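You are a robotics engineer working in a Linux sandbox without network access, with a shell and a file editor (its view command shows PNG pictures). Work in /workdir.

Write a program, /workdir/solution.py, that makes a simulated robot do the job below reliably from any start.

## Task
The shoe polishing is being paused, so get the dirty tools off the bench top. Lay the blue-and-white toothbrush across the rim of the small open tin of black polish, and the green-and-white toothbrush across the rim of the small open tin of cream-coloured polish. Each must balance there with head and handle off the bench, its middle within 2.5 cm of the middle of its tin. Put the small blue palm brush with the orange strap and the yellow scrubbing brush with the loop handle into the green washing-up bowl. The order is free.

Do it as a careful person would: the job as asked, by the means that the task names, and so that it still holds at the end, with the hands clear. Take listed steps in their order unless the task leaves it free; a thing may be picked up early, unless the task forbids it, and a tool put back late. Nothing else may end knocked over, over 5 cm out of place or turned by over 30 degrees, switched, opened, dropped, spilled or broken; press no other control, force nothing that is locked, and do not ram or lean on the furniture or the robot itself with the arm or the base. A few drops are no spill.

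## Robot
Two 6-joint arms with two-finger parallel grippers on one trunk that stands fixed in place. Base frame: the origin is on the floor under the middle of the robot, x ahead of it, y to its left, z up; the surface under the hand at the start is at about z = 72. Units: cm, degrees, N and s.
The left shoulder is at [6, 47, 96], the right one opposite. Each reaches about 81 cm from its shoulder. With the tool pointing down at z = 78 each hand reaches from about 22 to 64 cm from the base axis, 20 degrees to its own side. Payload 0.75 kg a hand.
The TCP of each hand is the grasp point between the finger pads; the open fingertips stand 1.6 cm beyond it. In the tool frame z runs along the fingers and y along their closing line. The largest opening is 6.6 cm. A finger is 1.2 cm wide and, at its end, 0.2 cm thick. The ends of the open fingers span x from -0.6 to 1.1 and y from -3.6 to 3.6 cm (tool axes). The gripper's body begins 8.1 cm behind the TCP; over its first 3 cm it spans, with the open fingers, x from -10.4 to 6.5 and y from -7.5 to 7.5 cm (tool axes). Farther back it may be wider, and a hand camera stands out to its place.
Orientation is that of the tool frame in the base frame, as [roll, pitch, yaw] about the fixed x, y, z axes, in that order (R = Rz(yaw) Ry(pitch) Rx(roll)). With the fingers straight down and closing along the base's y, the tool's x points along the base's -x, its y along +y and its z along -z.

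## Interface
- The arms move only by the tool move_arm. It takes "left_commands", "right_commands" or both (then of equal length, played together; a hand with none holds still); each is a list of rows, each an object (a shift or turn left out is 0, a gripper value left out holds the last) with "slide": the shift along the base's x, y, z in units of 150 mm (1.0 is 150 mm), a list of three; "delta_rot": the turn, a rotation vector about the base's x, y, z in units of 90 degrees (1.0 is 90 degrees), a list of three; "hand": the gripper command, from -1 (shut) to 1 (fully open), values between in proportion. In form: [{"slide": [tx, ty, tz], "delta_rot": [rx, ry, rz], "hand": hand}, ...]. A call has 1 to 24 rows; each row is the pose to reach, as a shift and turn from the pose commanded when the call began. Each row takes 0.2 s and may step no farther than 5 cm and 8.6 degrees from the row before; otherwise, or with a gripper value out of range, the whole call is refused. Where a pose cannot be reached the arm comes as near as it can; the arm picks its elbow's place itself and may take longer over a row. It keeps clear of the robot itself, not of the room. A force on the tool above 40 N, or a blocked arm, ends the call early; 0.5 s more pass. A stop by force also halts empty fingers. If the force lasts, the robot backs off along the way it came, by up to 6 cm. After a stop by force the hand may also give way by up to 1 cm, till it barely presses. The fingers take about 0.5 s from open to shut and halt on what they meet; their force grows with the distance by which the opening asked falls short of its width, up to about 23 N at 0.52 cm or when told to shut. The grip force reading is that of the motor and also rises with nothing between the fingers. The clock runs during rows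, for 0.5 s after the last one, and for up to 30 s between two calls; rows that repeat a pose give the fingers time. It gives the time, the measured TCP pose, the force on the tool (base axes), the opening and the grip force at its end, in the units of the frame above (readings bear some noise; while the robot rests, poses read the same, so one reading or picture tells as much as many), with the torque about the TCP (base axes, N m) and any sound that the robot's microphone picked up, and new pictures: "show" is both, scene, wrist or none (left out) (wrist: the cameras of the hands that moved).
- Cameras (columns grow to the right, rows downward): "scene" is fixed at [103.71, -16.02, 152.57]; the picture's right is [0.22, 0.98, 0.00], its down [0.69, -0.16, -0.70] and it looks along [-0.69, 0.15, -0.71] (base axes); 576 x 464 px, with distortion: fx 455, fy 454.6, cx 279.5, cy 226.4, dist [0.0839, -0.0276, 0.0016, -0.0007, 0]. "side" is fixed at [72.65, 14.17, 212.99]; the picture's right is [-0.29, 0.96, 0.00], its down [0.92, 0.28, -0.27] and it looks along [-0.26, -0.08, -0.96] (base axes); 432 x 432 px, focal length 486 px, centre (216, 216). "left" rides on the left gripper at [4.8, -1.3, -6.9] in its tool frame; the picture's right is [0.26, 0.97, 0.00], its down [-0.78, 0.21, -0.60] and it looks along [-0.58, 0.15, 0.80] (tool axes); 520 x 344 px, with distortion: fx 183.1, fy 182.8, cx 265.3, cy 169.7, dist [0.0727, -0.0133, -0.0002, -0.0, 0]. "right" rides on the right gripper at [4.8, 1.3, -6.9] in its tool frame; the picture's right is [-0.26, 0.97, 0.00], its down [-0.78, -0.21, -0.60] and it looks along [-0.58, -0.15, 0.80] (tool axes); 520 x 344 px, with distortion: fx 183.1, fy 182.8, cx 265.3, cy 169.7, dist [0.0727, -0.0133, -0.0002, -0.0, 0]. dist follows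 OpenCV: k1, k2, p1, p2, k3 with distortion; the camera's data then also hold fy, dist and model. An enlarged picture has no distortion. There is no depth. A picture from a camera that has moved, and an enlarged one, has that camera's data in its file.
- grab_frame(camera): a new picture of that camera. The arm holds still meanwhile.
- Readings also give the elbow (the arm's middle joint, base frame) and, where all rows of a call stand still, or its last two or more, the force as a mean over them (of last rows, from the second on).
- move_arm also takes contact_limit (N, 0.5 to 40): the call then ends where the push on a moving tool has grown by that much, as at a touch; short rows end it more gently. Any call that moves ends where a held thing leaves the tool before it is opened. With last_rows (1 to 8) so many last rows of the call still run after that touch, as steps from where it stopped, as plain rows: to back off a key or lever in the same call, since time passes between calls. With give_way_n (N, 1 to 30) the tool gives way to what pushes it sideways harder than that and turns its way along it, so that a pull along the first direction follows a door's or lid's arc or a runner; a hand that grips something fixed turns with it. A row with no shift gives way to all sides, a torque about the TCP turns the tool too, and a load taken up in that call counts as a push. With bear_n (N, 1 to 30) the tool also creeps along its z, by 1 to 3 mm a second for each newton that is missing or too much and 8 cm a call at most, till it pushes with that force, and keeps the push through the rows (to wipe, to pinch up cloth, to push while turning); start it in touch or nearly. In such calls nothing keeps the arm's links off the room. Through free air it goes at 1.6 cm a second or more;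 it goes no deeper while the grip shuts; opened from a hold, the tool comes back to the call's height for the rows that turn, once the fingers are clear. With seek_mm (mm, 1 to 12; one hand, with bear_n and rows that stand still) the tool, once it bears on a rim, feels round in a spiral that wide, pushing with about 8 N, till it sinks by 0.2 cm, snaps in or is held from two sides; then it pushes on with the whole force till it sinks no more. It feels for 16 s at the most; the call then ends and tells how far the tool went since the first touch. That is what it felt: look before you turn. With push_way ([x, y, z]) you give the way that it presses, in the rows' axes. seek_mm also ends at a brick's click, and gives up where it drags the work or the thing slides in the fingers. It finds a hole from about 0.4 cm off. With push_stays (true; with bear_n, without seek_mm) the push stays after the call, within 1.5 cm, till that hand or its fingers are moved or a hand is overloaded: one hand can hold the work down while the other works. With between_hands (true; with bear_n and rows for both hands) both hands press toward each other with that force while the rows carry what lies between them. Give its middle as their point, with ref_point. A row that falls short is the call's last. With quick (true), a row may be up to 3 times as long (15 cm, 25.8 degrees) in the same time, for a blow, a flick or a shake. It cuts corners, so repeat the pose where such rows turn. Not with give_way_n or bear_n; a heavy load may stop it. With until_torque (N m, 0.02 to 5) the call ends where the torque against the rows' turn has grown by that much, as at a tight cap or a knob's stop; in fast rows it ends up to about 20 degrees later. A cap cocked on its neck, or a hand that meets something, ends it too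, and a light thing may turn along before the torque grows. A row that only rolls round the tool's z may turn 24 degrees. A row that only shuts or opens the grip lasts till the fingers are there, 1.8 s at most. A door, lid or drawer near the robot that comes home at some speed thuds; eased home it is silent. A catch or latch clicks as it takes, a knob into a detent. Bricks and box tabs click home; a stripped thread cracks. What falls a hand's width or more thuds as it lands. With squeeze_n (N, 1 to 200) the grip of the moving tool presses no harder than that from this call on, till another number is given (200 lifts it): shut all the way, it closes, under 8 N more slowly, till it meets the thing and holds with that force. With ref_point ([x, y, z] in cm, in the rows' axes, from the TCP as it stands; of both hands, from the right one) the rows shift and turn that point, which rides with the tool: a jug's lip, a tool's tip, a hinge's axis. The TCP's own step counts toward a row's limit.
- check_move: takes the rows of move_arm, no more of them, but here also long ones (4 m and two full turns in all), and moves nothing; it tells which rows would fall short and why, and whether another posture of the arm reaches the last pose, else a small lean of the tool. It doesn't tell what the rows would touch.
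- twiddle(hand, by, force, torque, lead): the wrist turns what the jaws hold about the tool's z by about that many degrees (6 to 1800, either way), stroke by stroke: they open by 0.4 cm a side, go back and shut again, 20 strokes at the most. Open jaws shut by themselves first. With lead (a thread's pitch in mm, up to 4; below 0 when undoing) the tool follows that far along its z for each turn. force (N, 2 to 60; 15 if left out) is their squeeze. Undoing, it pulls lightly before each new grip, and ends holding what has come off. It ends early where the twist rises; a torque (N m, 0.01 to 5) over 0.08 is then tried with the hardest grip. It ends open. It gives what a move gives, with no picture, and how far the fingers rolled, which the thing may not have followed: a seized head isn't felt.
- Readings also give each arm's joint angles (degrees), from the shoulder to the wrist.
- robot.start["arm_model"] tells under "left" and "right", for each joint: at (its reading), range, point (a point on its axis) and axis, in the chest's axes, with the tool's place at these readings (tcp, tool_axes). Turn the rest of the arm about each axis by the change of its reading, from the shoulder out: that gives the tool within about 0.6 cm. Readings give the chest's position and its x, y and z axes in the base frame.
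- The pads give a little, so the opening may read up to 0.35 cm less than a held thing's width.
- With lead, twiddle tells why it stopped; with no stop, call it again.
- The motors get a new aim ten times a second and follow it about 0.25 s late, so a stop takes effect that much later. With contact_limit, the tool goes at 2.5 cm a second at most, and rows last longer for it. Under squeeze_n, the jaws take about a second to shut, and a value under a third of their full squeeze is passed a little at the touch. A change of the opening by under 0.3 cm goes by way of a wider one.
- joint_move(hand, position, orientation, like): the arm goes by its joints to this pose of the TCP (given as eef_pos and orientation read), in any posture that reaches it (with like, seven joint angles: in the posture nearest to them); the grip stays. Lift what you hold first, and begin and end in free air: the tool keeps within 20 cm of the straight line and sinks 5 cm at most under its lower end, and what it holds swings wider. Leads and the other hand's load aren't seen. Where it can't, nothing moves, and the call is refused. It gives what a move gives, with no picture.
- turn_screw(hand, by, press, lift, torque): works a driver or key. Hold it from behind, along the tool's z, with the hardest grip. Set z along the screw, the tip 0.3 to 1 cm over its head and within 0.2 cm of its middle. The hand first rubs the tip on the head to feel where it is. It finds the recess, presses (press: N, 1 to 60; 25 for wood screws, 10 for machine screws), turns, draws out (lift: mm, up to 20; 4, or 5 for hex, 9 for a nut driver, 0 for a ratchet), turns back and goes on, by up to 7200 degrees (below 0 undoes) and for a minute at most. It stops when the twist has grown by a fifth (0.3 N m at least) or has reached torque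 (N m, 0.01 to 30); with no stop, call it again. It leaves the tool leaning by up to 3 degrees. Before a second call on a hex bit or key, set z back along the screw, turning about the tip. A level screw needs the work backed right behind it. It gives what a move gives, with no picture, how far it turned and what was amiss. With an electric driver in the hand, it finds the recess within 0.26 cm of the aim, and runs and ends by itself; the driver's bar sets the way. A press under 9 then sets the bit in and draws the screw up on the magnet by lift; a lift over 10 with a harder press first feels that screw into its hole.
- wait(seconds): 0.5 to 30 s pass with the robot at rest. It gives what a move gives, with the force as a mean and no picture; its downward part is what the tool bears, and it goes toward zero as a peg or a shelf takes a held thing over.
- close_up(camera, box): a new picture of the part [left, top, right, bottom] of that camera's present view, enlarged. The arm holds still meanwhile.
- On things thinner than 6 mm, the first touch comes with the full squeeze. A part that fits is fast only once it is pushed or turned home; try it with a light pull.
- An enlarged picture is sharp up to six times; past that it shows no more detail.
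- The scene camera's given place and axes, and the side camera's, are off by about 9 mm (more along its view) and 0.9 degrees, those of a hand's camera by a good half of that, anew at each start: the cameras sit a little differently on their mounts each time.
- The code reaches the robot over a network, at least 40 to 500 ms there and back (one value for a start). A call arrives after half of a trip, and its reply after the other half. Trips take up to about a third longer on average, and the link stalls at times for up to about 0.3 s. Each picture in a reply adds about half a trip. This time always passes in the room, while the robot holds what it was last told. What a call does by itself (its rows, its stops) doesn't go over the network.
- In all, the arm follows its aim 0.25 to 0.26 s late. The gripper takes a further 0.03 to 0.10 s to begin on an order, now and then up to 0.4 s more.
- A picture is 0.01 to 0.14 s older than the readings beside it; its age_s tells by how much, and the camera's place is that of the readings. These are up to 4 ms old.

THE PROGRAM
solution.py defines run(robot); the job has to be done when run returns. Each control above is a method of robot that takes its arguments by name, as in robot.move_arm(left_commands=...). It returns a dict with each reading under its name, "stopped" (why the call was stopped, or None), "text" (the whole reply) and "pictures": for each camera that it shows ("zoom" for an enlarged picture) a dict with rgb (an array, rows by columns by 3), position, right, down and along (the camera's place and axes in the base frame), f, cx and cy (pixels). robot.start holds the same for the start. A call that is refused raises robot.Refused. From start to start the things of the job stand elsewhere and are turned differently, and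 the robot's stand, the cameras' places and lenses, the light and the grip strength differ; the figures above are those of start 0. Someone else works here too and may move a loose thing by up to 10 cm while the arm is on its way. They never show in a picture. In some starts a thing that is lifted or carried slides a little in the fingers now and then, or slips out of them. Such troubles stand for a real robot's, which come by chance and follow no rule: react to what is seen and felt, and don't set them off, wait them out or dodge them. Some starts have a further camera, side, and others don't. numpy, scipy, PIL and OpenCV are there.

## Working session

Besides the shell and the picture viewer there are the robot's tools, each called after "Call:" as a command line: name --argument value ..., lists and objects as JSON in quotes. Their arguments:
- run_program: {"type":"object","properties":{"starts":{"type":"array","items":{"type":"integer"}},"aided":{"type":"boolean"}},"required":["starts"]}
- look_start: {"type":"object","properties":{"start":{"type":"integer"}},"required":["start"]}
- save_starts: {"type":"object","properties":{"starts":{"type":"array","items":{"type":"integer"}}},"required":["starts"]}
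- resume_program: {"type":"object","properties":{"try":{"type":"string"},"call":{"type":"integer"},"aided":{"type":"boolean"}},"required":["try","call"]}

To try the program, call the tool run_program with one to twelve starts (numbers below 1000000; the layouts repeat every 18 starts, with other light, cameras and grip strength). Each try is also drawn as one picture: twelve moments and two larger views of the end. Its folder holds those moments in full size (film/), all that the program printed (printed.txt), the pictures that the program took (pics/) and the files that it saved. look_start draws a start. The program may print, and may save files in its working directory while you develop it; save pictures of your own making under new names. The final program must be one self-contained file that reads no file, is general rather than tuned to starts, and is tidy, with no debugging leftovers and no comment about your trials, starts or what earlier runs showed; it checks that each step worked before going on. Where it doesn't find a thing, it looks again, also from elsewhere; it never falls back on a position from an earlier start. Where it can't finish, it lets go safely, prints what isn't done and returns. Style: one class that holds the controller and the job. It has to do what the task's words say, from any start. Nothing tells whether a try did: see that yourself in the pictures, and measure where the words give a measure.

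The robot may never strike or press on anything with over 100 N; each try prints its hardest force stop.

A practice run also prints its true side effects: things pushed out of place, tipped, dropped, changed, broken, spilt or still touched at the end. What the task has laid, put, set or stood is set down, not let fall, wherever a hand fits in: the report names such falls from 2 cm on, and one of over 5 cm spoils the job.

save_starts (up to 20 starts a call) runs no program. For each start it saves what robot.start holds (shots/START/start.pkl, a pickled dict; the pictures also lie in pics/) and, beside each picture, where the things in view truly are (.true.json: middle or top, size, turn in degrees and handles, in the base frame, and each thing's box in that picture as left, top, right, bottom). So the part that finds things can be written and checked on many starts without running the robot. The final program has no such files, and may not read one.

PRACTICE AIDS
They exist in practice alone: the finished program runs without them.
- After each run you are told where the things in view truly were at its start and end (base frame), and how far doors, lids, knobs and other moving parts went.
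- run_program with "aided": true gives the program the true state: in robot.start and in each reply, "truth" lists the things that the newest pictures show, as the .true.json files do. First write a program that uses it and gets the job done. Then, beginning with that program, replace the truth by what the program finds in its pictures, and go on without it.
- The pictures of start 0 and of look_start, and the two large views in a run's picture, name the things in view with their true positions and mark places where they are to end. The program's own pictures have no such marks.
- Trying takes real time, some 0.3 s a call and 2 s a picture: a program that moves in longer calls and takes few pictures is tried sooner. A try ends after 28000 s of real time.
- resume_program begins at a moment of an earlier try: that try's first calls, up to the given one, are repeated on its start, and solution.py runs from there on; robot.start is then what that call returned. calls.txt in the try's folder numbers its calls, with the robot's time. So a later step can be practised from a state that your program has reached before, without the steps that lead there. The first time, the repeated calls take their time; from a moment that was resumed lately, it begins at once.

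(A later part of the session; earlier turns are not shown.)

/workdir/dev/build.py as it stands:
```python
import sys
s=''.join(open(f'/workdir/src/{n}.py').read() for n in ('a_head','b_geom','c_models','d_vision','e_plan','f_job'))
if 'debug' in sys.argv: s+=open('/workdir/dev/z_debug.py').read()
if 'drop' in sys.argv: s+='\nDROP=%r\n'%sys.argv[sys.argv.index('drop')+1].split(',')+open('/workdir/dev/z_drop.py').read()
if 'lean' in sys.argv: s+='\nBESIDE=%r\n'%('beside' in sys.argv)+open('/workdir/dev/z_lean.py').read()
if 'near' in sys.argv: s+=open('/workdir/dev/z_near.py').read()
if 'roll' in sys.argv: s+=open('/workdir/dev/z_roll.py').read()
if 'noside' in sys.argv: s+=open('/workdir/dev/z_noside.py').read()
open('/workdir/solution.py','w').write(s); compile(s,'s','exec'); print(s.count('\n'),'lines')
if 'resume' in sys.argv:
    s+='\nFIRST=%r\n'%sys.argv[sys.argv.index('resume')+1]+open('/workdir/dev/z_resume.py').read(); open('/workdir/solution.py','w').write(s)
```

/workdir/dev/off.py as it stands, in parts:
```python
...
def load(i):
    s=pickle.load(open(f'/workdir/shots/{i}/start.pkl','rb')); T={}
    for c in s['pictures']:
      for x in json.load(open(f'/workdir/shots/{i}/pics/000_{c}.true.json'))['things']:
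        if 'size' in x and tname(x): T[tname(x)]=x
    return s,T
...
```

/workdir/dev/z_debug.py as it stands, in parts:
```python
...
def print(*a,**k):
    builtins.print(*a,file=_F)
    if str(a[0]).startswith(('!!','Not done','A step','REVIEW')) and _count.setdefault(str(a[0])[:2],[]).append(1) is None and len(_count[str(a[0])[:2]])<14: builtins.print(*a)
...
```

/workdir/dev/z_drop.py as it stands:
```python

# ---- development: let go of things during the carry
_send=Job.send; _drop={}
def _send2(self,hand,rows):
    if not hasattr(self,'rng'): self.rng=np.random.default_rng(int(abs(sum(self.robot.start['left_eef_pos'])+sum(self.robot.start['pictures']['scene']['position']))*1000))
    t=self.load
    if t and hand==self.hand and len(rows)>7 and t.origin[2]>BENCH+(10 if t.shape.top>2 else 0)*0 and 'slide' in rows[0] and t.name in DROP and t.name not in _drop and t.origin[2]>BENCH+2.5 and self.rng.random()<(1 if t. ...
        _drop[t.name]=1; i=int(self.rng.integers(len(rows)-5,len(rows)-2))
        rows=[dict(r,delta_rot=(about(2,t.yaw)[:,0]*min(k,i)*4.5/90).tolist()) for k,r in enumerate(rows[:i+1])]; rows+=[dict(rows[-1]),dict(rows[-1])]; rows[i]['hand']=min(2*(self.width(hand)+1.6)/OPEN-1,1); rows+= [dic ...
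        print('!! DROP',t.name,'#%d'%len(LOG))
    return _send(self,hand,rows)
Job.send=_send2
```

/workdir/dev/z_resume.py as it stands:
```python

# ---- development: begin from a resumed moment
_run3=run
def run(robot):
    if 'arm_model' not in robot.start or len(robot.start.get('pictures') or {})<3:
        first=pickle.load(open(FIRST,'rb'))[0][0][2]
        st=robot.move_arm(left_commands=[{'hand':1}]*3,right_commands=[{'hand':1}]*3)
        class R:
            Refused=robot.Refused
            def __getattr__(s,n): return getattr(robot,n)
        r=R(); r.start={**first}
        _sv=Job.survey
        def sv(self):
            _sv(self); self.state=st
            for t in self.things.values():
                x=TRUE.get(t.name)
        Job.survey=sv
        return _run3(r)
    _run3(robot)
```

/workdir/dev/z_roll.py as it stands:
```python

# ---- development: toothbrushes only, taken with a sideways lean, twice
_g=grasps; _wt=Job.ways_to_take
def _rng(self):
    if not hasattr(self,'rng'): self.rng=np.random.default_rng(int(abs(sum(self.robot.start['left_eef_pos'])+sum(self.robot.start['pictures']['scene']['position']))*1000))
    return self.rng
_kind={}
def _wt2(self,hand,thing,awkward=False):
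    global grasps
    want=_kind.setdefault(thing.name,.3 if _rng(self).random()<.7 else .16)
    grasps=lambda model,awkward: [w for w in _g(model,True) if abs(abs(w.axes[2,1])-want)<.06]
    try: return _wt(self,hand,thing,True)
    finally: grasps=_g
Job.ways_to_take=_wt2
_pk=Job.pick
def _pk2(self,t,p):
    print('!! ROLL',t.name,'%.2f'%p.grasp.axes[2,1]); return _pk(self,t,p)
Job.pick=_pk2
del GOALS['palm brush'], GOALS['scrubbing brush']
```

View /workdir/runs/032_start214/film.png

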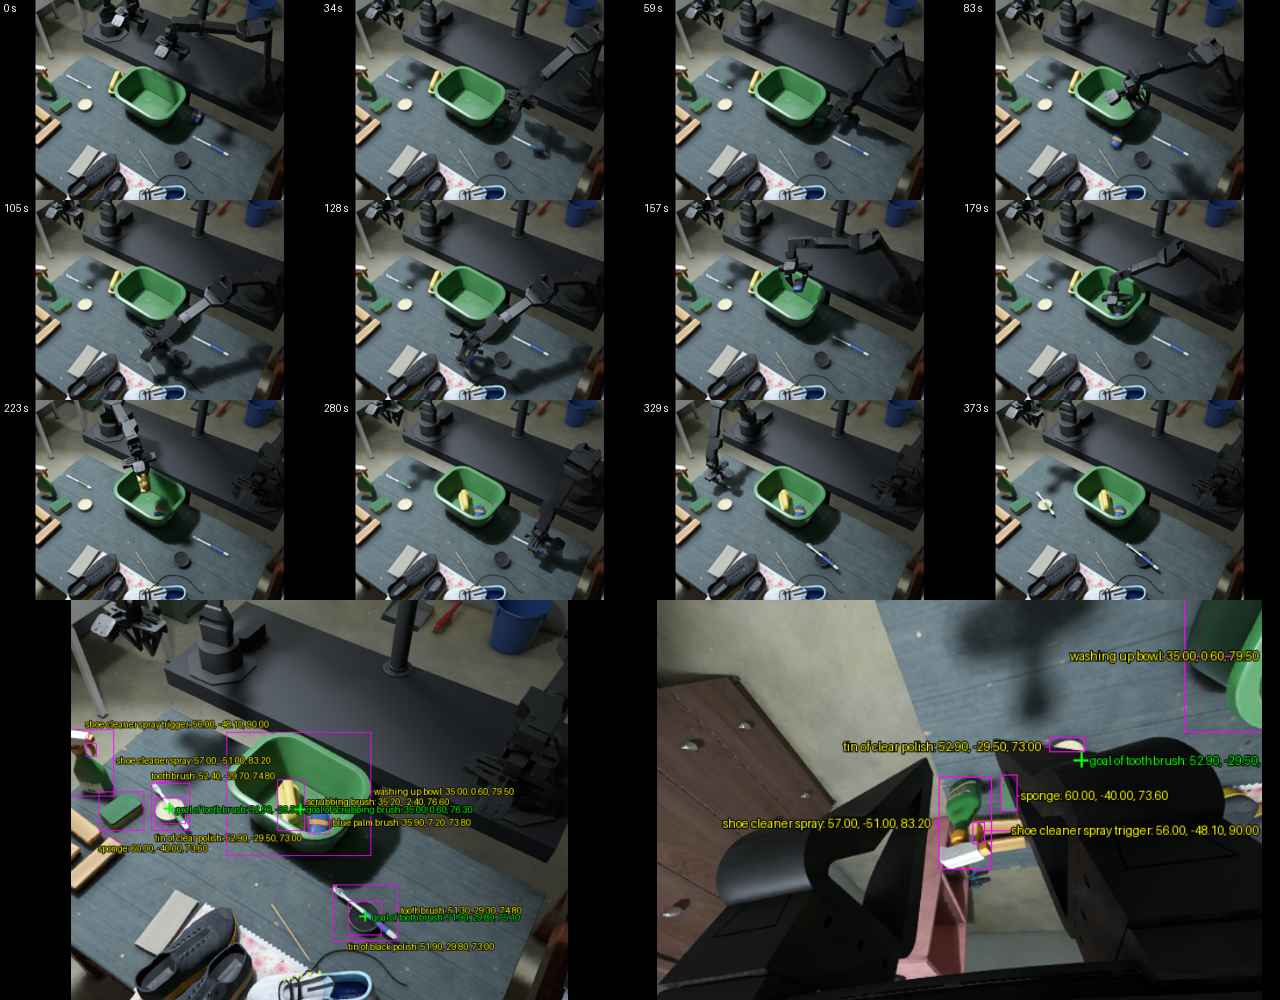

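```bash
cd /workdir && cat runs/032_start2*/printed.txt; for d in runs/03[12]_start2*; do echo $d $(ls $d/pics | grep png | sed 's/.png//; s/_scene/c/; s/_side/s/; s/_left/L/; s/_right/R/; s/_zoom/z/' | tr '\n' ' '); done
```

```text
runs/031_start200 000L 000R 000c 000s 003L 005R 006c 007z 008z 009s 010z 011z 015L 017L 033c 054L 060R 063R 079c 098R 103L 105L 123L 141L 146R 148R 167R 185R 188c 189z 190z 191s 192z 193z
runs/031_start201 000L 000R 000c 000s 003L 005R 009L 012L 040L 046L 054R 056R 074c 096R 101R 103R 118c 135R 142L 144L 160L 175L 180R 182R 208R 223R 225c 226z 227z 228s 229z 230z
runs/031_start202 000L 000R 000c 000s 003L 006R 010L 012L 029c 052L 060R 062R 077c 094R 100L 103L 120L 134L 138R 141R 158R 174R 176c 177z 178z 179s 180z 181z
runs/031_start203 000L 000R 000c 000s 003L 005R 011L 013L 029c 051L 058R 060R 075c 095R 101L 104L 110L 113L 116L 129L 144L 149R 151R 170R 187R 190c 191z 192z 193s 194z 195z
runs/031_start204 000L 000R 000c 000s 003L 005R 009L 011L 018L 022L 024L 039c 063L 070R 072R 089c 109R 115L 117L 135L 148L 153R 155R 176R 194R 198c 199z 200z 201s 202z 203z
runs/031_start205 000L 000R 000c 000s 003L 005R 009L 012L 027c 048L 056R 058R 078c 095R 101L 104L 121L 136L 141R 143R 161R 181R 184c 185z 186z 187s 188z 189z
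runs/031_start206 000L 000R 000c 000s 003L 005R 010L 012L 028c 043L 052R 054R 071c 085R 092L 094L 110L 125L 130R 132R 148R 164R 167c 168z 169z 170s 171z 172z
runs/031_start207 000L 000R 000c 000s 003L 005R 011L 013L 028c 044L 053R 055R 071c 094R 101L 103L 121L 136L 141R 143R 161R 180R 183c 184z 185z 186s 187z 188z
runs/031_start208 000L 000R 000c 000s 003L 005R 009L 012L 028c 046L 052R 055R 071c 094R 100L 103L 120L 138L 143R 145R 167R 181R 183c 184z 185z 186s 187z 188z
runs/031_start209 000L 000R 000c 000s 003L 005R 010L 012L 036c 054L 061R 063R 078c 093R 100L 102L 120L 135L 140R 142R 159R 173R 175c 176z 177z 178s 179z 180z
runs/031_start210 000L 000R 000c 000s 003L 005R 009L 012L 026c 045L 051R 054R 072c 093R 094c 095z 096z 097s 098z 099z 105L 108L 126L 142L 147R 149R 159R 162R 165R 182R 201R 203c 204z 205z 206s 207z 208z
runs/031_start211 000L 000R 000c 000s 003L 005R 009L 012L 029c 050L 058R 060R 077c 100R 107L 109L 127L 143L 148R 150R 168R 184R 188c 189z 190z 191s 192z 193z
runs/032_start212 000L 000R 000c 000s 003L 005R 009L 012L 027c 043L 050R 053R 068c 091R 097L 100L 117L 131L 136R 138R 145R 147R 166R 183R 186c 187z 188z 189s 190z 191z
runs/032_start213 000L 000R 000c 000s 003L 005R 009L 011L 026c 042L 048R 051R 065c 081R 087L 090L 109L 125L 130R 132R 151R 169R 173c 174z 175z 176s 177z 178z
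runs/032_start214 000L 000R 000c 000s 003L 005R 009L 012L 019L 023L 046L 050L 053L 069L 073L 075L 091c 096c 114L 120R 123R 137c 158R 164L 166L 182L 198L 202R 204R 220R 233R 236c 237z 238z 239s 240z 241z
runs/032_start215 000L 000R 000c 000s 003L 005R 009L 012L 028c 045L 051R 054R 071c 087R 095L 098L 112L 127L 132R 134R 154R 171R 175c 176z 177z 178s 179z 180z
runs/032_start216 000L 000R 000c 000s 003L 005R 009L 012L 030c 045L 051R 054R 060R 062R 077c 091R 097L 100L 117L 131L 135R 138R 157R 160R 163R 176R 193R 196c 197z 198z 199s 200z 201z
runs/032_start217 000L 000R 000c 000s 003L 006R 010L 012L 028c 044L 051R 054R 068c 094R 101L 103L 119L 134L 139R 141R 157R 173R 176c 177z 178z 179s 180z 181z
runs/032_start218 000L 000R 000c 000s 003L 005R 009L 012L 027c 048L 056R 058R 065R 069R 071R 088c 103R 109L 111L 131L 149L 154R 156R 177R 191R 193c 194z 195z 196s 197z 198z
runs/032_start219 000L 000R 000c 000s 003L 005R 009L 012L 018L 020L 053L 060L 068R 070R 087c 105R 110R 112R 125c 145R 151L 153L 169L 185L 190R 192R 212R 227R 229c 230z 231z 232s 233z 234z
runs/032_start220 000L 000R 000c 000s 003L 005R 009L 012L 028c 046L 055R 057R 073c 095R 101L 104L 120L 134L 139R 141R 158R 172R 175c 176z 177z 178s 179z 180z
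runs/032_start221 000L 000R 000c 000s 003L 005R 011L 013L 028c 054L 061R 064R 078c 100R 107L 109L 124L 139L 144R 146R 166R 182R 185c 186z 187z 188s 189z 190z
runs/032_start222 000L 000R 000c 000s 003L 005R 009L 012L 025c 045L 052R 055R 071c 093R 099L 102L 121L 137L 142R 144R 161R 177R 180c 181z 182z 183s 184z 185z
runs/032_start223 000L 000R 000c 000s 003L 005R 009L 012L 029c 031c 055L 063R 065R 080c 094R 100L 102L 120L 133L 138R 140R 158R 177R 181c 182z 183z 184s 185z 186z
```

```bash
cd /workdir && python3 dev/build.py debug
```

```text
1552 lines
```

Call:
run_program --starts '[203,204,210,212,213,214,215,216,218,219,221]' --aided true

```text
start 203: the program ran to its end; ended at 236 s after 150 calls; force stops 0; side effects: none; picture: runs/033_start203/film.png
truly, at the start (base frame, cm): toothbrush middle [38.7, 36.4, 72.8], turned -90.0 degrees; tin of black polish middle [53.9, 32.6, 73.0], turned 97.0 degrees; toothbrush middle [47.1, -29.5, 72.8], turned -90.0 degrees; tin of clear polish middle [57.9, -24.6, 73.0], turned -96.0 degrees; blue palm brush middle [31.9, 40.2, 73.4], turned -43.0 degrees; washing up bowl middle [41.9, -0.6, 79.5], turned 84.0 degrees; scrubbing brush middle [31.6, -38.5, 76.2], turned 44.0 degrees
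truly, at the end (base frame, cm): toothbrush middle [53.7, 32.3, 74.8], turned -91.0 degrees; tin of black polish middle [53.9, 32.6, 73.0], turned 97.0 degrees; toothbrush middle [57.6, -25.0, 74.8], turned -121.0 degrees; tin of clear polish middle [57.9, -24.5, 73.0], turned -97.0 degrees; blue palm brush middle [39.5, 4.0, 73.8], turned -155.0 degrees; washing up bowl middle [41.9, -0.6, 79.5], turned 84.0 degrees; scrubbing brush middle [41.0, -5.1, 76.6], turned 40.0 degrees; shoe cleaner spray trigger middle [55.9, -48.1, 90.0], turned to -0.0 degrees (shut 0.0, open 20.0); shoe cleaner spray middle [57.0, -51.0, 83.2], turned -70.0 degrees; sponge middle [60.0, -40.0, 73.6]
truly, parts that move: shoe cleaner spray trigger turns from 0 (shut) to 20 (open) degrees: -0 at the start, -0 to -0 on the way, -0 at the end
REVIEW []

start 204: the program ran to its end; ended at 234 s after 155 calls; force stops 0; side effects: none; picture: runs/033_start204/film.png
truly, at the start (base frame, cm): toothbrush middle [40.0, 34.9, 72.8], turned -90.0 degrees; tin of black polish middle [49.7, 24.9, 73.0], turned -149.0 degrees; toothbrush middle [40.7, -40.8, 72.8], turned -90.0 degrees; tin of clear polish middle [65.1, -23.4, 73.0], turned -32.0 degrees; blue palm brush middle [33.7, 32.4, 73.4], turned -55.0 degrees; washing up bowl middle [40.0, 0.0, 79.5], turned -90.0 degrees; scrubbing brush middle [29.2, -28.4, 76.2], turned -151.0 degrees; bamboo lacing stick middle [62.0, 17.5, 72.2], turned 65.0 degrees
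truly, at the end (base frame, cm): toothbrush middle [49.3, 24.4, 74.8], turned -91.0 degrees; tin of black polish middle [49.7, 24.9, 73.0], turned -149.0 degrees; toothbrush middle [65.6, -23.5, 74.8], turned 0.0 degrees; tin of clear polish middle [64.9, -23.6, 73.0], turned -32.0 degrees; blue palm brush middle [39.8, 6.5, 73.8], turned -61.0 degrees; washing up bowl middle [40.0, 0.0, 79.5], turned -90.0 degrees; scrubbing brush middle [40.0, -5.5, 76.6], turned -150.0 degrees; shoe cleaner spray trigger middle [56.0, -48.1, 90.0], turned to -0.0 degrees (shut 0.0, open 20.0); shoe cleaner spray middle [57.0, -51.0, 83.2], turned -70.0 degrees; sponge middle [60.0, -40.0, 73.6]
truly, parts that move: shoe cleaner spray trigger turns from 0 (shut) to 20 (open) degrees: -0 at the start, -0 to -0 on the way, -0 at the end
REVIEW []

start 210: the program ran to its end; ended at 274 s after 164 calls; force stops 0; side effects: none; picture: runs/033_start210/film.png
truly, at the start (base frame, cm): toothbrush middle [40.7, 38.9, 72.8], turned -90.0 degrees; tin of black polish middle [49.0, 31.2, 73.0], turned -99.0 degrees; toothbrush middle [45.2, -25.1, 72.8], turned -90.0 degrees; tin of clear polish middle [58.4, -14.8, 73.0], turned -6.0 degrees; blue palm brush middle [30.3, 36.8, 73.4], turned 59.0 degrees; washing up bowl middle [36.7, 3.9, 79.5], turned 95.0 degrees; scrubbing brush middle [28.8, -38.2, 76.2], turned 179.0 degrees; bamboo lacing stick middle [57.0, 22.5, 72.2], turned 65.0 degrees; shoe cleaner spray trigger middle [50.9, -43.1, 90.0], turned to -0.0 degrees (shut 0.0, open 20.0)
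truly, at the end (base frame, cm): toothbrush middle [48.1, 30.5, 74.8], turned -100.0 degrees; tin of black polish middle [48.8, 31.2, 73.0], turned -99.0 degrees; toothbrush middle [58.3, -15.5, 74.8], turned -109.0 degrees; tin of clear polish middle [58.4, -14.8, 73.0], turned -6.0 degrees; blue palm brush middle [34.6, 7.9, 73.8], turned 33.0 degrees; washing up bowl middle [36.7, 3.9, 79.5], turned 95.0 degrees; scrubbing brush middle [37.2, -1.1, 76.6], turned -132.0 degrees; shoe cleaner spray trigger middle [50.9, -43.1, 90.0], turned to -0.0 degrees (shut 0.0, open 20.0); shoe cleaner spray middle [52.0, -46.0, 83.2], turned -70.0 degrees; sponge middle [55.0, -35.0, 73.6]
truly, parts that move: shoe cleaner spray trigger turns from 0 (shut) to 20 (open) degrees: -0 at the start, -0 to -0 on the way, -0 at the end
!! #9 pick  the palm brush has moved
REVIEW []

start 212: the program ran to its end; ended at 252 s after 168 calls; force stops 0; side effects: none; picture: runs/033_start212/film.png
truly, at the start (base frame, cm): toothbrush middle [46.7, 35.2, 72.8], turned -90.0 degrees; tin of black polish middle [54.5, 40.7, 73.0], turned 146.0 degrees; toothbrush middle [51.3, -30.9, 72.8], turned -90.0 degrees; tin of clear polish middle [65.8, -20.4, 73.0], turned -128.0 degrees; blue palm brush middle [34.4, 24.4, 73.4], turned 102.0 degrees; washing up bowl middle [39.7, -1.0, 79.5], turned -178.0 degrees; scrubbing brush middle [38.8, -32.0, 76.2], turned -50.0 degrees
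truly, at the end (base frame, cm): toothbrush middle [54.6, 40.5, 74.8], turned -79.0 degrees; tin of black polish middle [54.5, 40.7, 73.0], turned 146.0 degrees; toothbrush middle [65.5, -21.1, 74.8], turned 20.0 degrees; tin of clear polish middle [65.4, -20.6, 73.0], turned -128.0 degrees; blue palm brush middle [42.9, -5.7, 73.8], turned 143.0 degrees; washing up bowl middle [39.5, -1.5, 79.5], turned -177.0 degrees; scrubbing brush middle [35.0, -2.8, 76.6], turned 62.0 degrees; shoe cleaner spray trigger middle [60.9, -48.1, 90.0], turned to -0.0 degrees (shut 0.0, open 20.0); shoe cleaner spray middle [62.0, -51.0, 83.2], turned -70.0 degrees
truly, parts that move: shoe cleaner spray trigger turns from 0 (shut) to 20 (open) degrees: -0 at the start, -0 to -0 on the way, -0 at the end
!! #43 pick lost scrubbing brush
REVIEW []

start 213: the program ran to its end; ended at 247 s after 164 calls; force stops 0; side effects: none; picture: runs/033_start213/film.png
truly, at the start (base frame, cm): toothbrush middle [46.2, 42.6, 72.8], turned -90.0 degrees; tin of black polish middle [53.9, 34.8, 73.0], turned -11.0 degrees; toothbrush middle [45.4, -43.3, 72.8], turned -90.0 degrees; tin of clear polish middle [57.8, -25.5, 73.0], turned 95.0 degrees; blue palm brush middle [38.1, 37.6, 73.4], turned -153.0 degrees; washing up bowl middle [34.5, 3.2, 79.5], turned 96.0 degrees; scrubbing brush middle [29.9, -32.5, 76.2], turned 129.0 degrees
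truly, at the end (base frame, cm): toothbrush middle [53.2, 34.3, 74.8], turned -100.0 degrees; tin of black polish middle [53.9, 34.8, 73.0], turned -11.0 degrees; toothbrush middle [58.2, -26.1, 74.8], turned -41.0 degrees; tin of clear polish middle [57.8, -25.5, 73.0], turned 95.0 degrees; blue palm brush middle [32.8, 7.4, 73.8], turned -142.0 degrees; washing up bowl middle [34.5, 3.2, 79.5], turned 96.0 degrees; scrubbing brush middle [34.1, -1.6, 76.6], turned -133.0 degrees; shoe cleaner spray trigger middle [56.0, -48.1, 90.0], turned to -0.0 degrees (shut 0.0, open 20.0); shoe cleaner spray middle [57.0, -51.0, 83.2], turned -70.0 degrees; sponge middle [60.0, -40.0, 73.6]
truly, parts that move: shoe cleaner spray trigger turns from 0 (shut) to 20 (open) degrees: -0 at the start, -0 to -0 on the way, -0 at the end
!! #46 pick  the scrubbing brush has moved
REVIEW []

start 214: the program ran to its end; ended at 305 s after 176 calls; force stops 0; side effects: none; picture: runs/033_start214/film.png
truly, at the start (base frame, cm): toothbrush middle [38.2, 37.9, 72.8], turned -90.0 degrees; tin of black polish middle [52.3, 29.6, 73.0], turned 2.0 degrees; toothbrush middle [41.8, -44.4, 72.8], turned -90.0 degrees; tin of clear polish middle [52.8, -29.5, 73.0], turned 129.0 degrees; blue palm brush middle [27.5, 24.6, 73.4], turned 10.0 degrees; washing up bowl middle [35.0, 0.8, 79.5], turned -94.0 degrees; scrubbing brush middle [32.2, -24.0, 76.2], turned -160.0 degrees
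truly, at the end (base frame, cm): toothbrush middle [51.3, 29.2, 74.8], turned -100.0 degrees; tin of black polish middle [52.4, 29.6, 73.0], turned 1.0 degrees; toothbrush middle [52.4, -30.1, 74.8], turned -110.0 degrees; tin of clear polish middle [52.9, -29.5, 73.0], turned 129.0 degrees; blue palm brush middle [32.0, 6.7, 73.8], turned -63.0 degrees; washing up bowl middle [35.0, 0.8, 79.5], turned -94.0 degrees; scrubbing brush middle [34.6, -2.5, 76.6], turned -140.0 degrees; shoe cleaner spray trigger middle [56.0, -48.1, 90.0], turned to -0.0 degrees (shut 0.0, open 20.0); shoe cleaner spray middle [57.0, -51.0, 83.2], turned -70.0 degrees; sponge middle [60.0, -40.0, 73.6]
truly, parts that move: shoe cleaner spray trigger turns from 0 (shut) to 20 (open) degrees: -0 at the start, -0 to -0 on the way, -0 at the end
!! #18 send slipped palm brush
REVIEW []

start 215: the program ran to its end; ended at 233 s after 149 calls; force stops 0; side effects: none; picture: runs/033_start215/film.png
truly, at the start (base frame, cm): toothbrush middle [36.3, 36.2, 72.8], turned -90.0 degrees; tin of black polish middle [52.7, 44.6, 73.0], turned -166.0 degrees; toothbrush middle [45.5, -35.9, 72.8], turned -90.0 degrees; tin of clear polish middle [60.6, -17.3, 73.0], turned 156.0 degrees; blue palm brush middle [30.4, 27.8, 73.4], turned 103.0 degrees; washing up bowl middle [37.0, 5.8, 79.5], turned 174.0 degrees; scrubbing brush middle [30.7, -32.3, 76.2], turned 46.0 degrees
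truly, at the end (base frame, cm): toothbrush middle [52.5, 44.1, 74.8], turned -71.0 degrees; tin of black polish middle [52.8, 44.6, 73.0], turned -166.0 degrees; toothbrush middle [61.5, -17.4, 74.8], turned -9.0 degrees; tin of clear polish middle [60.7, -17.4, 73.0], turned 156.0 degrees; blue palm brush middle [29.3, 10.7, 73.8], turned -36.0 degrees; washing up bowl middle [37.0, 5.8, 79.5], turned 174.0 degrees; scrubbing brush middle [39.9, 6.4, 76.6], turned -155.0 degrees; shoe cleaner spray trigger middle [55.9, -43.1, 90.0], turned to -0.0 degrees (shut 0.0, open 20.0); shoe cleaner spray middle [57.0, -46.0, 83.2], turned -70.0 degrees; sponge middle [60.0, -35.0, 73.6]
truly, parts that move: shoe cleaner spray trigger turns from 0 (shut) to 20 (open) degrees: -0 at the start, -0 to -0 on the way, -0 at the end
REVIEW []

start 216: the program ran to its end; ended at 252 s after 155 calls; force stops 0; side effects: none; picture: runs/033_start216/film.png
truly, at the start (base frame, cm): toothbrush middle [41.6, 25.9, 72.8], turned -90.0 degrees; tin of black polish middle [48.0, 38.3, 73.0], turned 102.0 degrees; toothbrush middle [42.9, -40.1, 72.8], turned -90.0 degrees; tin of clear polish middle [54.3, -29.2, 73.0], turned -44.0 degrees; blue palm brush middle [34.0, 40.1, 73.4], turned -28.0 degrees; washing up bowl middle [38.8, -3.0, 79.5], turned 175.0 degrees; scrubbing brush middle [32.7, -33.6, 76.2], turned -47.0 degrees
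truly, at the end (base frame, cm): toothbrush middle [48.1, 37.8, 74.8], turned -70.0 degrees; tin of black polish middle [48.0, 38.3, 73.0], turned 102.0 degrees; toothbrush middle [53.7, -29.7, 74.8], turned -131.0 degrees; tin of clear polish middle [54.2, -29.3, 73.0], turned -43.0 degrees; blue palm brush middle [34.4, -0.1, 73.8], turned -64.0 degrees; washing up bowl middle [38.8, -3.0, 79.5], turned 175.0 degrees; scrubbing brush middle [42.8, -3.5, 76.6], turned 55.0 degrees; shoe cleaner spray trigger middle [56.0, -48.1, 90.0], turned to -0.0 degrees (shut 0.0, open 20.0); shoe cleaner spray middle [57.0, -51.0, 83.2], turned -70.0 degrees; sponge middle [60.0, -40.0, 73.6]
truly, parts that move: shoe cleaner spray trigger turns from 0 (shut) to 20 (open) degrees: -0 at the start, -0 to -0 on the way, -0 at the end
REVIEW []

start 218: the program ran to its end; ended at 283 s after 168 calls; force stops 0; side effects: none; picture: runs/033_start218/film.png
truly, at the start (base frame, cm): toothbrush middle [48.2, 28.6, 72.8], turned -90.0 degrees; tin of black polish middle [58.8, 21.6, 73.0], turned 86.0 degrees; toothbrush middle [51.5, -40.2, 72.8], turned -90.0 degrees; tin of clear polish middle [65.9, -26.3, 73.0], turned 106.0 degrees; blue palm brush middle [31.4, 27.0, 73.4], turned -176.0 degrees; washing up bowl middle [37.5, -6.1, 79.5], turned -92.0 degrees; scrubbing brush middle [34.7, -47.8, 76.2], turned -91.0 degrees
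truly, at the end (base frame, cm): toothbrush middle [57.8, 21.5, 74.8], turned -71.0 degrees; tin of black polish middle [58.7, 21.7, 73.0], turned 86.0 degrees; toothbrush middle [66.4, -26.4, 74.8], turned -10.0 degrees; tin of clear polish middle [66.2, -26.4, 73.0], turned 106.0 degrees; blue palm brush middle [36.8, -1.2, 73.8], turned 137.0 degrees; washing up bowl middle [36.9, -5.9, 79.5], turned -89.0 degrees; scrubbing brush middle [37.8, -11.8, 76.6], turned -28.0 degrees; shoe cleaner spray trigger middle [60.9, -53.1, 90.0], turned to -0.0 degrees (shut 0.0, open 20.0); shoe cleaner spray middle [62.0, -56.0, 83.2], turned -70.0 degrees
truly, parts that move: shoe cleaner spray trigger turns from 0 (shut) to 20 (open) degrees: -0 at the start, -0 to -0 on the way, -0 at the end
REVIEW []

start 219: the program ran to its end; ended at 364 s after 210 calls; force stops 0; side effects: none; picture: runs/033_start219/film.png
truly, at the start (base frame, cm): toothbrush middle [41.9, 26.2, 72.8], turned -90.0 degrees; tin of black polish middle [52.9, 28.1, 73.0], turned 63.0 degrees; toothbrush middle [50.9, -38.1, 72.8], turned -90.0 degrees; tin of clear polish middle [68.1, -30.5, 73.0], turned -8.0 degrees; blue palm brush middle [33.0, 22.4, 73.4], turned 64.0 degrees; washing up bowl middle [45.0, -12.6, 79.5], turned 3.0 degrees; scrubbing brush middle [33.2, -44.3, 76.2], turned 100.0 degrees; shoe cleaner spray trigger middle [61.0, -53.1, 90.0], turned to -0.0 degrees (shut 0.0, open 20.0)
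truly, at the end (base frame, cm): toothbrush middle [52.4, 27.8, 74.8], turned -80.0 degrees; tin of black polish middle [52.9, 28.1, 73.0], turned 63.0 degrees; toothbrush middle [67.7, -30.9, 74.8], turned -151.0 degrees; tin of clear polish middle [68.0, -30.5, 73.0], turned -8.0 degrees; blue palm brush middle [52.5, -12.8, 73.8], turned 46.0 degrees; washing up bowl middle [45.0, -12.6, 79.5], turned 3.0 degrees; scrubbing brush middle [40.0, -13.4, 76.6], turned 137.0 degrees; shoe cleaner spray trigger middle [61.0, -53.1, 90.0], turned to -0.0 degrees (shut 0.0, open 20.0); shoe cleaner spray middle [62.0, -56.0, 83.2], turned -70.0 degrees
truly, parts that move: shoe cleaner spray trigger turns from 0 (shut) to 20 (open) degrees: -0 at the start, -0 to -0 on the way, -0 at the end
!! #34 place lost palm brush
!! #48 pick  the palm brush has moved
REVIEW []

start 221: the program ran to its end; ended at 267 s after 152 calls; force stops 0; side effects: none; picture: runs/033_start221/film.png
truly, at the start (base frame, cm): toothbrush middle [38.7, 36.4, 72.8], turned -90.0 degrees; tin of black polish middle [53.9, 32.6, 73.0], turned 97.0 degrees; toothbrush middle [47.1, -29.5, 72.8], turned -90.0 degrees; tin of clear polish middle [57.9, -24.6, 73.0], turned -96.0 degrees; blue palm brush middle [31.9, 40.2, 73.4], turned -43.0 degrees; washing up bowl middle [41.9, -0.6, 79.5], turned 84.0 degrees; scrubbing brush middle [31.7, -38.5, 76.2], turned 44.0 degrees; bamboo lacing stick middle [62.0, 17.5, 72.2], turned 65.0 degrees
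truly, at the end (base frame, cm): toothbrush middle [53.9, 32.3, 74.8], turned -92.0 degrees; tin of black polish middle [53.7, 32.7, 73.0], turned 97.0 degrees; toothbrush middle [58.0, -24.9, 74.8], turned -101.0 degrees; tin of clear polish middle [58.0, -24.6, 73.0], turned -96.0 degrees; blue palm brush middle [39.7, 4.2, 73.8], turned -155.0 degrees; washing up bowl middle [41.9, -0.6, 79.5], turned 84.0 degrees; scrubbing brush middle [41.0, -5.3, 76.6], turned 40.0 degrees; shoe cleaner spray trigger middle [56.0, -48.1, 90.0], turned to -0.0 degrees (shut 0.0, open 20.0); shoe cleaner spray middle [57.0, -51.0, 83.2], turned -70.0 degrees; sponge middle [60.0, -40.0, 73.6]
truly, parts that move: shoe cleaner spray trigger turns from 0 (shut) to 20 (open) degrees: -0 at the start, -0 to -0 on the way, -0 at the end
REVIEW []
```

```bash
cd /workdir && python3 dev/build.py && md5sum solution.py && cat > /tmp/bw.py <<'EOF'
import pickle,sys,numpy as np
for s in sys.argv[1:]:
    LOG,_=pickle.load(open(f'runs/033_start{s}/log.pkl','rb'))
    last=None
    for i,(n,kw,r) in enumerate(LOG):
        for x in r.get('truth') or []:
            if x['name']=='washing up bowl' and 'centre' in x:
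                c=(tuple(x['centre']),x['yaw'])
                if c!=last: print(s,i,n,c)
                last=c
EOF
python3 /tmp/bw.py 212 218; grep -n -E 'PLAN|==|touch|!!' runs/033_start212/dbg.txt | cut -c1-170 | head -20;  grep -n -E 'PLAN|==|touch|!!' runs/033_start218/dbg.txt | cut -c1-170 | head -20; ls runs/032_start212/pics | head -5
python3 - <<'EOF'
from PIL import Image, ImageDraw
import glob
rows=[('031_start203',['101_left','104_left','110_left','113_left']),('031_start204',['009_left','011_left','018_left','022_left']),('031_start210',['147_right','149_right','159_right','162_right']),('032_start212',['136_right','138_right','145_right','147_right']),('032_start214',['009_left','012_left','019_left','023_left']),('032_start216',['051_right','054_right','060_right','062_right']),('032_start218',['056_right','058_right','065_right','069_right']),('032_start219',['009_left','012_left','018_left','020_left'])]
W,H=364,240
im=Image.new('RGB',(4*W,len(rows)*H))
for j,(d,ps) in enumerate(rows):
    for i,p in enumerate(ps):
        a=Image.open(f'/workdir/runs/{d}/pics/{p}.png').convert('RGB').resize((W,H)); ImageDraw.Draw(a).text((4,4),d[-3:]+' '+p,fill=(255,255,0)); im.paste(a,(i*W,j*H))
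im.crop((0,0,4*W,4*H)).save('/workdir/dev/a.png'); im.crop((0,4*H,4*W,8*H)).save('/workdir/dev/b.png')
EOF
```

```text
1472 lines
15f63a565f3a3c06bce9c92c15d40ec9  solution.py
212 0 start ((39.7, -1.0, 79.5), -178.0)
212 72 move_arm ((39.5, -1.3, 79.5), -177.0)
212 73 move_arm ((39.5, -1.4, 79.5), -177.0)
212 74 move_arm ((39.5, -1.5, 79.5), -177.0)
218 0 start ((37.5, -6.1, 79.5), -92.0)
218 32 move_arm ((37.4, -6.0, 79.5), -92.0)
218 33 move_arm ((37.3, -6.0, 79.5), -92.0)
218 37 move_arm ((37.0, -5.7, 79.5), -92.0)
218 40 move_arm ((36.6, -5.8, 79.5), -91.0)
218 69 move_arm ((36.7, -5.8, 79.5), -90.0)
218 70 move_arm ((36.9, -5.9, 79.5), -90.0)
218 73 move_arm ((36.9, -5.9, 79.5), -89.0)
11:PLAN palm brush left bowl cost 3.9 take 1.8 [-0.12  0.    2.17] [-0.53  0.   -0.85] [43.74 -4.62 72.5 ] 108
23:  #15 touch None
44:  #31 touch None
49:== #35 palm brush done t 66.0 cpu 17
50:PLAN scrubbing brush right bowl cost 1.7 take 0.0 [-0.2  0.   7.1] [ 0.  0. -1.] [34.89 -2.46 72.5 ] 63
59:!! #43 pick lost scrubbing brush
65:PLAN scrubbing brush right bowl cost 1.9 take 0.0 [-0.2  0.   7.1] [ 0.  0. -1.] [34.96 -2.04 72.5 ] 63
77:  #59 touch None
102:  #79 touch None
107:== #83 scrubbing brush done t 138.5 cpu 21
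108:PLAN blue toothbrush left black tin cost 0.0 take 0.0 [-1.3  0.   1.6] [ 0.  0. -1.] [54.68 39.85 74.  ] 280
124:  #98 touch 0.01506864891034354
146:  #115 touch -0.06788919865279297
151:== #119 blue toothbrush done t 188.0 cpu 23
152:PLAN green toothbrush right cream tin cost 2.2 take 1.0 [-1.79  0.    1.81] [ 0.41  0.   -0.91] [ 66.41 -20.15  74.  ] 10
169:  #135 touch 0.1659046925136778
196:  #157 touch 0.1510335587113758
201:== #161 green toothbrush done t 246.4 cpu 25
11:PLAN palm brush left bowl cost 2.9 take 0.4 [0.26 0.   2.09] [ 0.14  0.   -0.99] [37.72 -1.6  72.5 ] 314
22:  #14 touch None
52:  #39 touch -0.1741574573307929
57:== #43 palm brush done t 80.8 cpu 16
58:PLAN scrubbing brush right bowl cost 1.1 take 0.1 [-0.85  0.    7.15] [-0.14  0.   -0.99] [ 37.74 -10.66  72.5 ] 330
70:  #54 touch None
98:  #77 touch -0.24870245488574483
103:== #81 scrubbing brush done t 146.8 cpu 18
104:PLAN blue toothbrush left black tin cost 0.1 take 0.1 [-2.06  0.    1.62] [ 0.14 -0.   -0.99] [58.97 21.35 74.  ] 280
124:  #100 touch 0.25179138096295617
149:  #120 touch 0.06619400078085391
154:== #124 blue toothbrush done t 213.9 cpu 20
155:PLAN green toothbrush right cream tin cost 1.6 take 1.0 [-1.79  0.    1.81] [ 0.41  0.   -0.91] [ 66.91 -26.5   74.  ] 350
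173:  #141 touch -0.31497460041804004
194:  #157 touch 0.676438158961659
199:== #161 green toothbrush done t 274.8 cpu 22
000_left.json
000_left.png
000_right.json
000_right.png
000_scene.json
```

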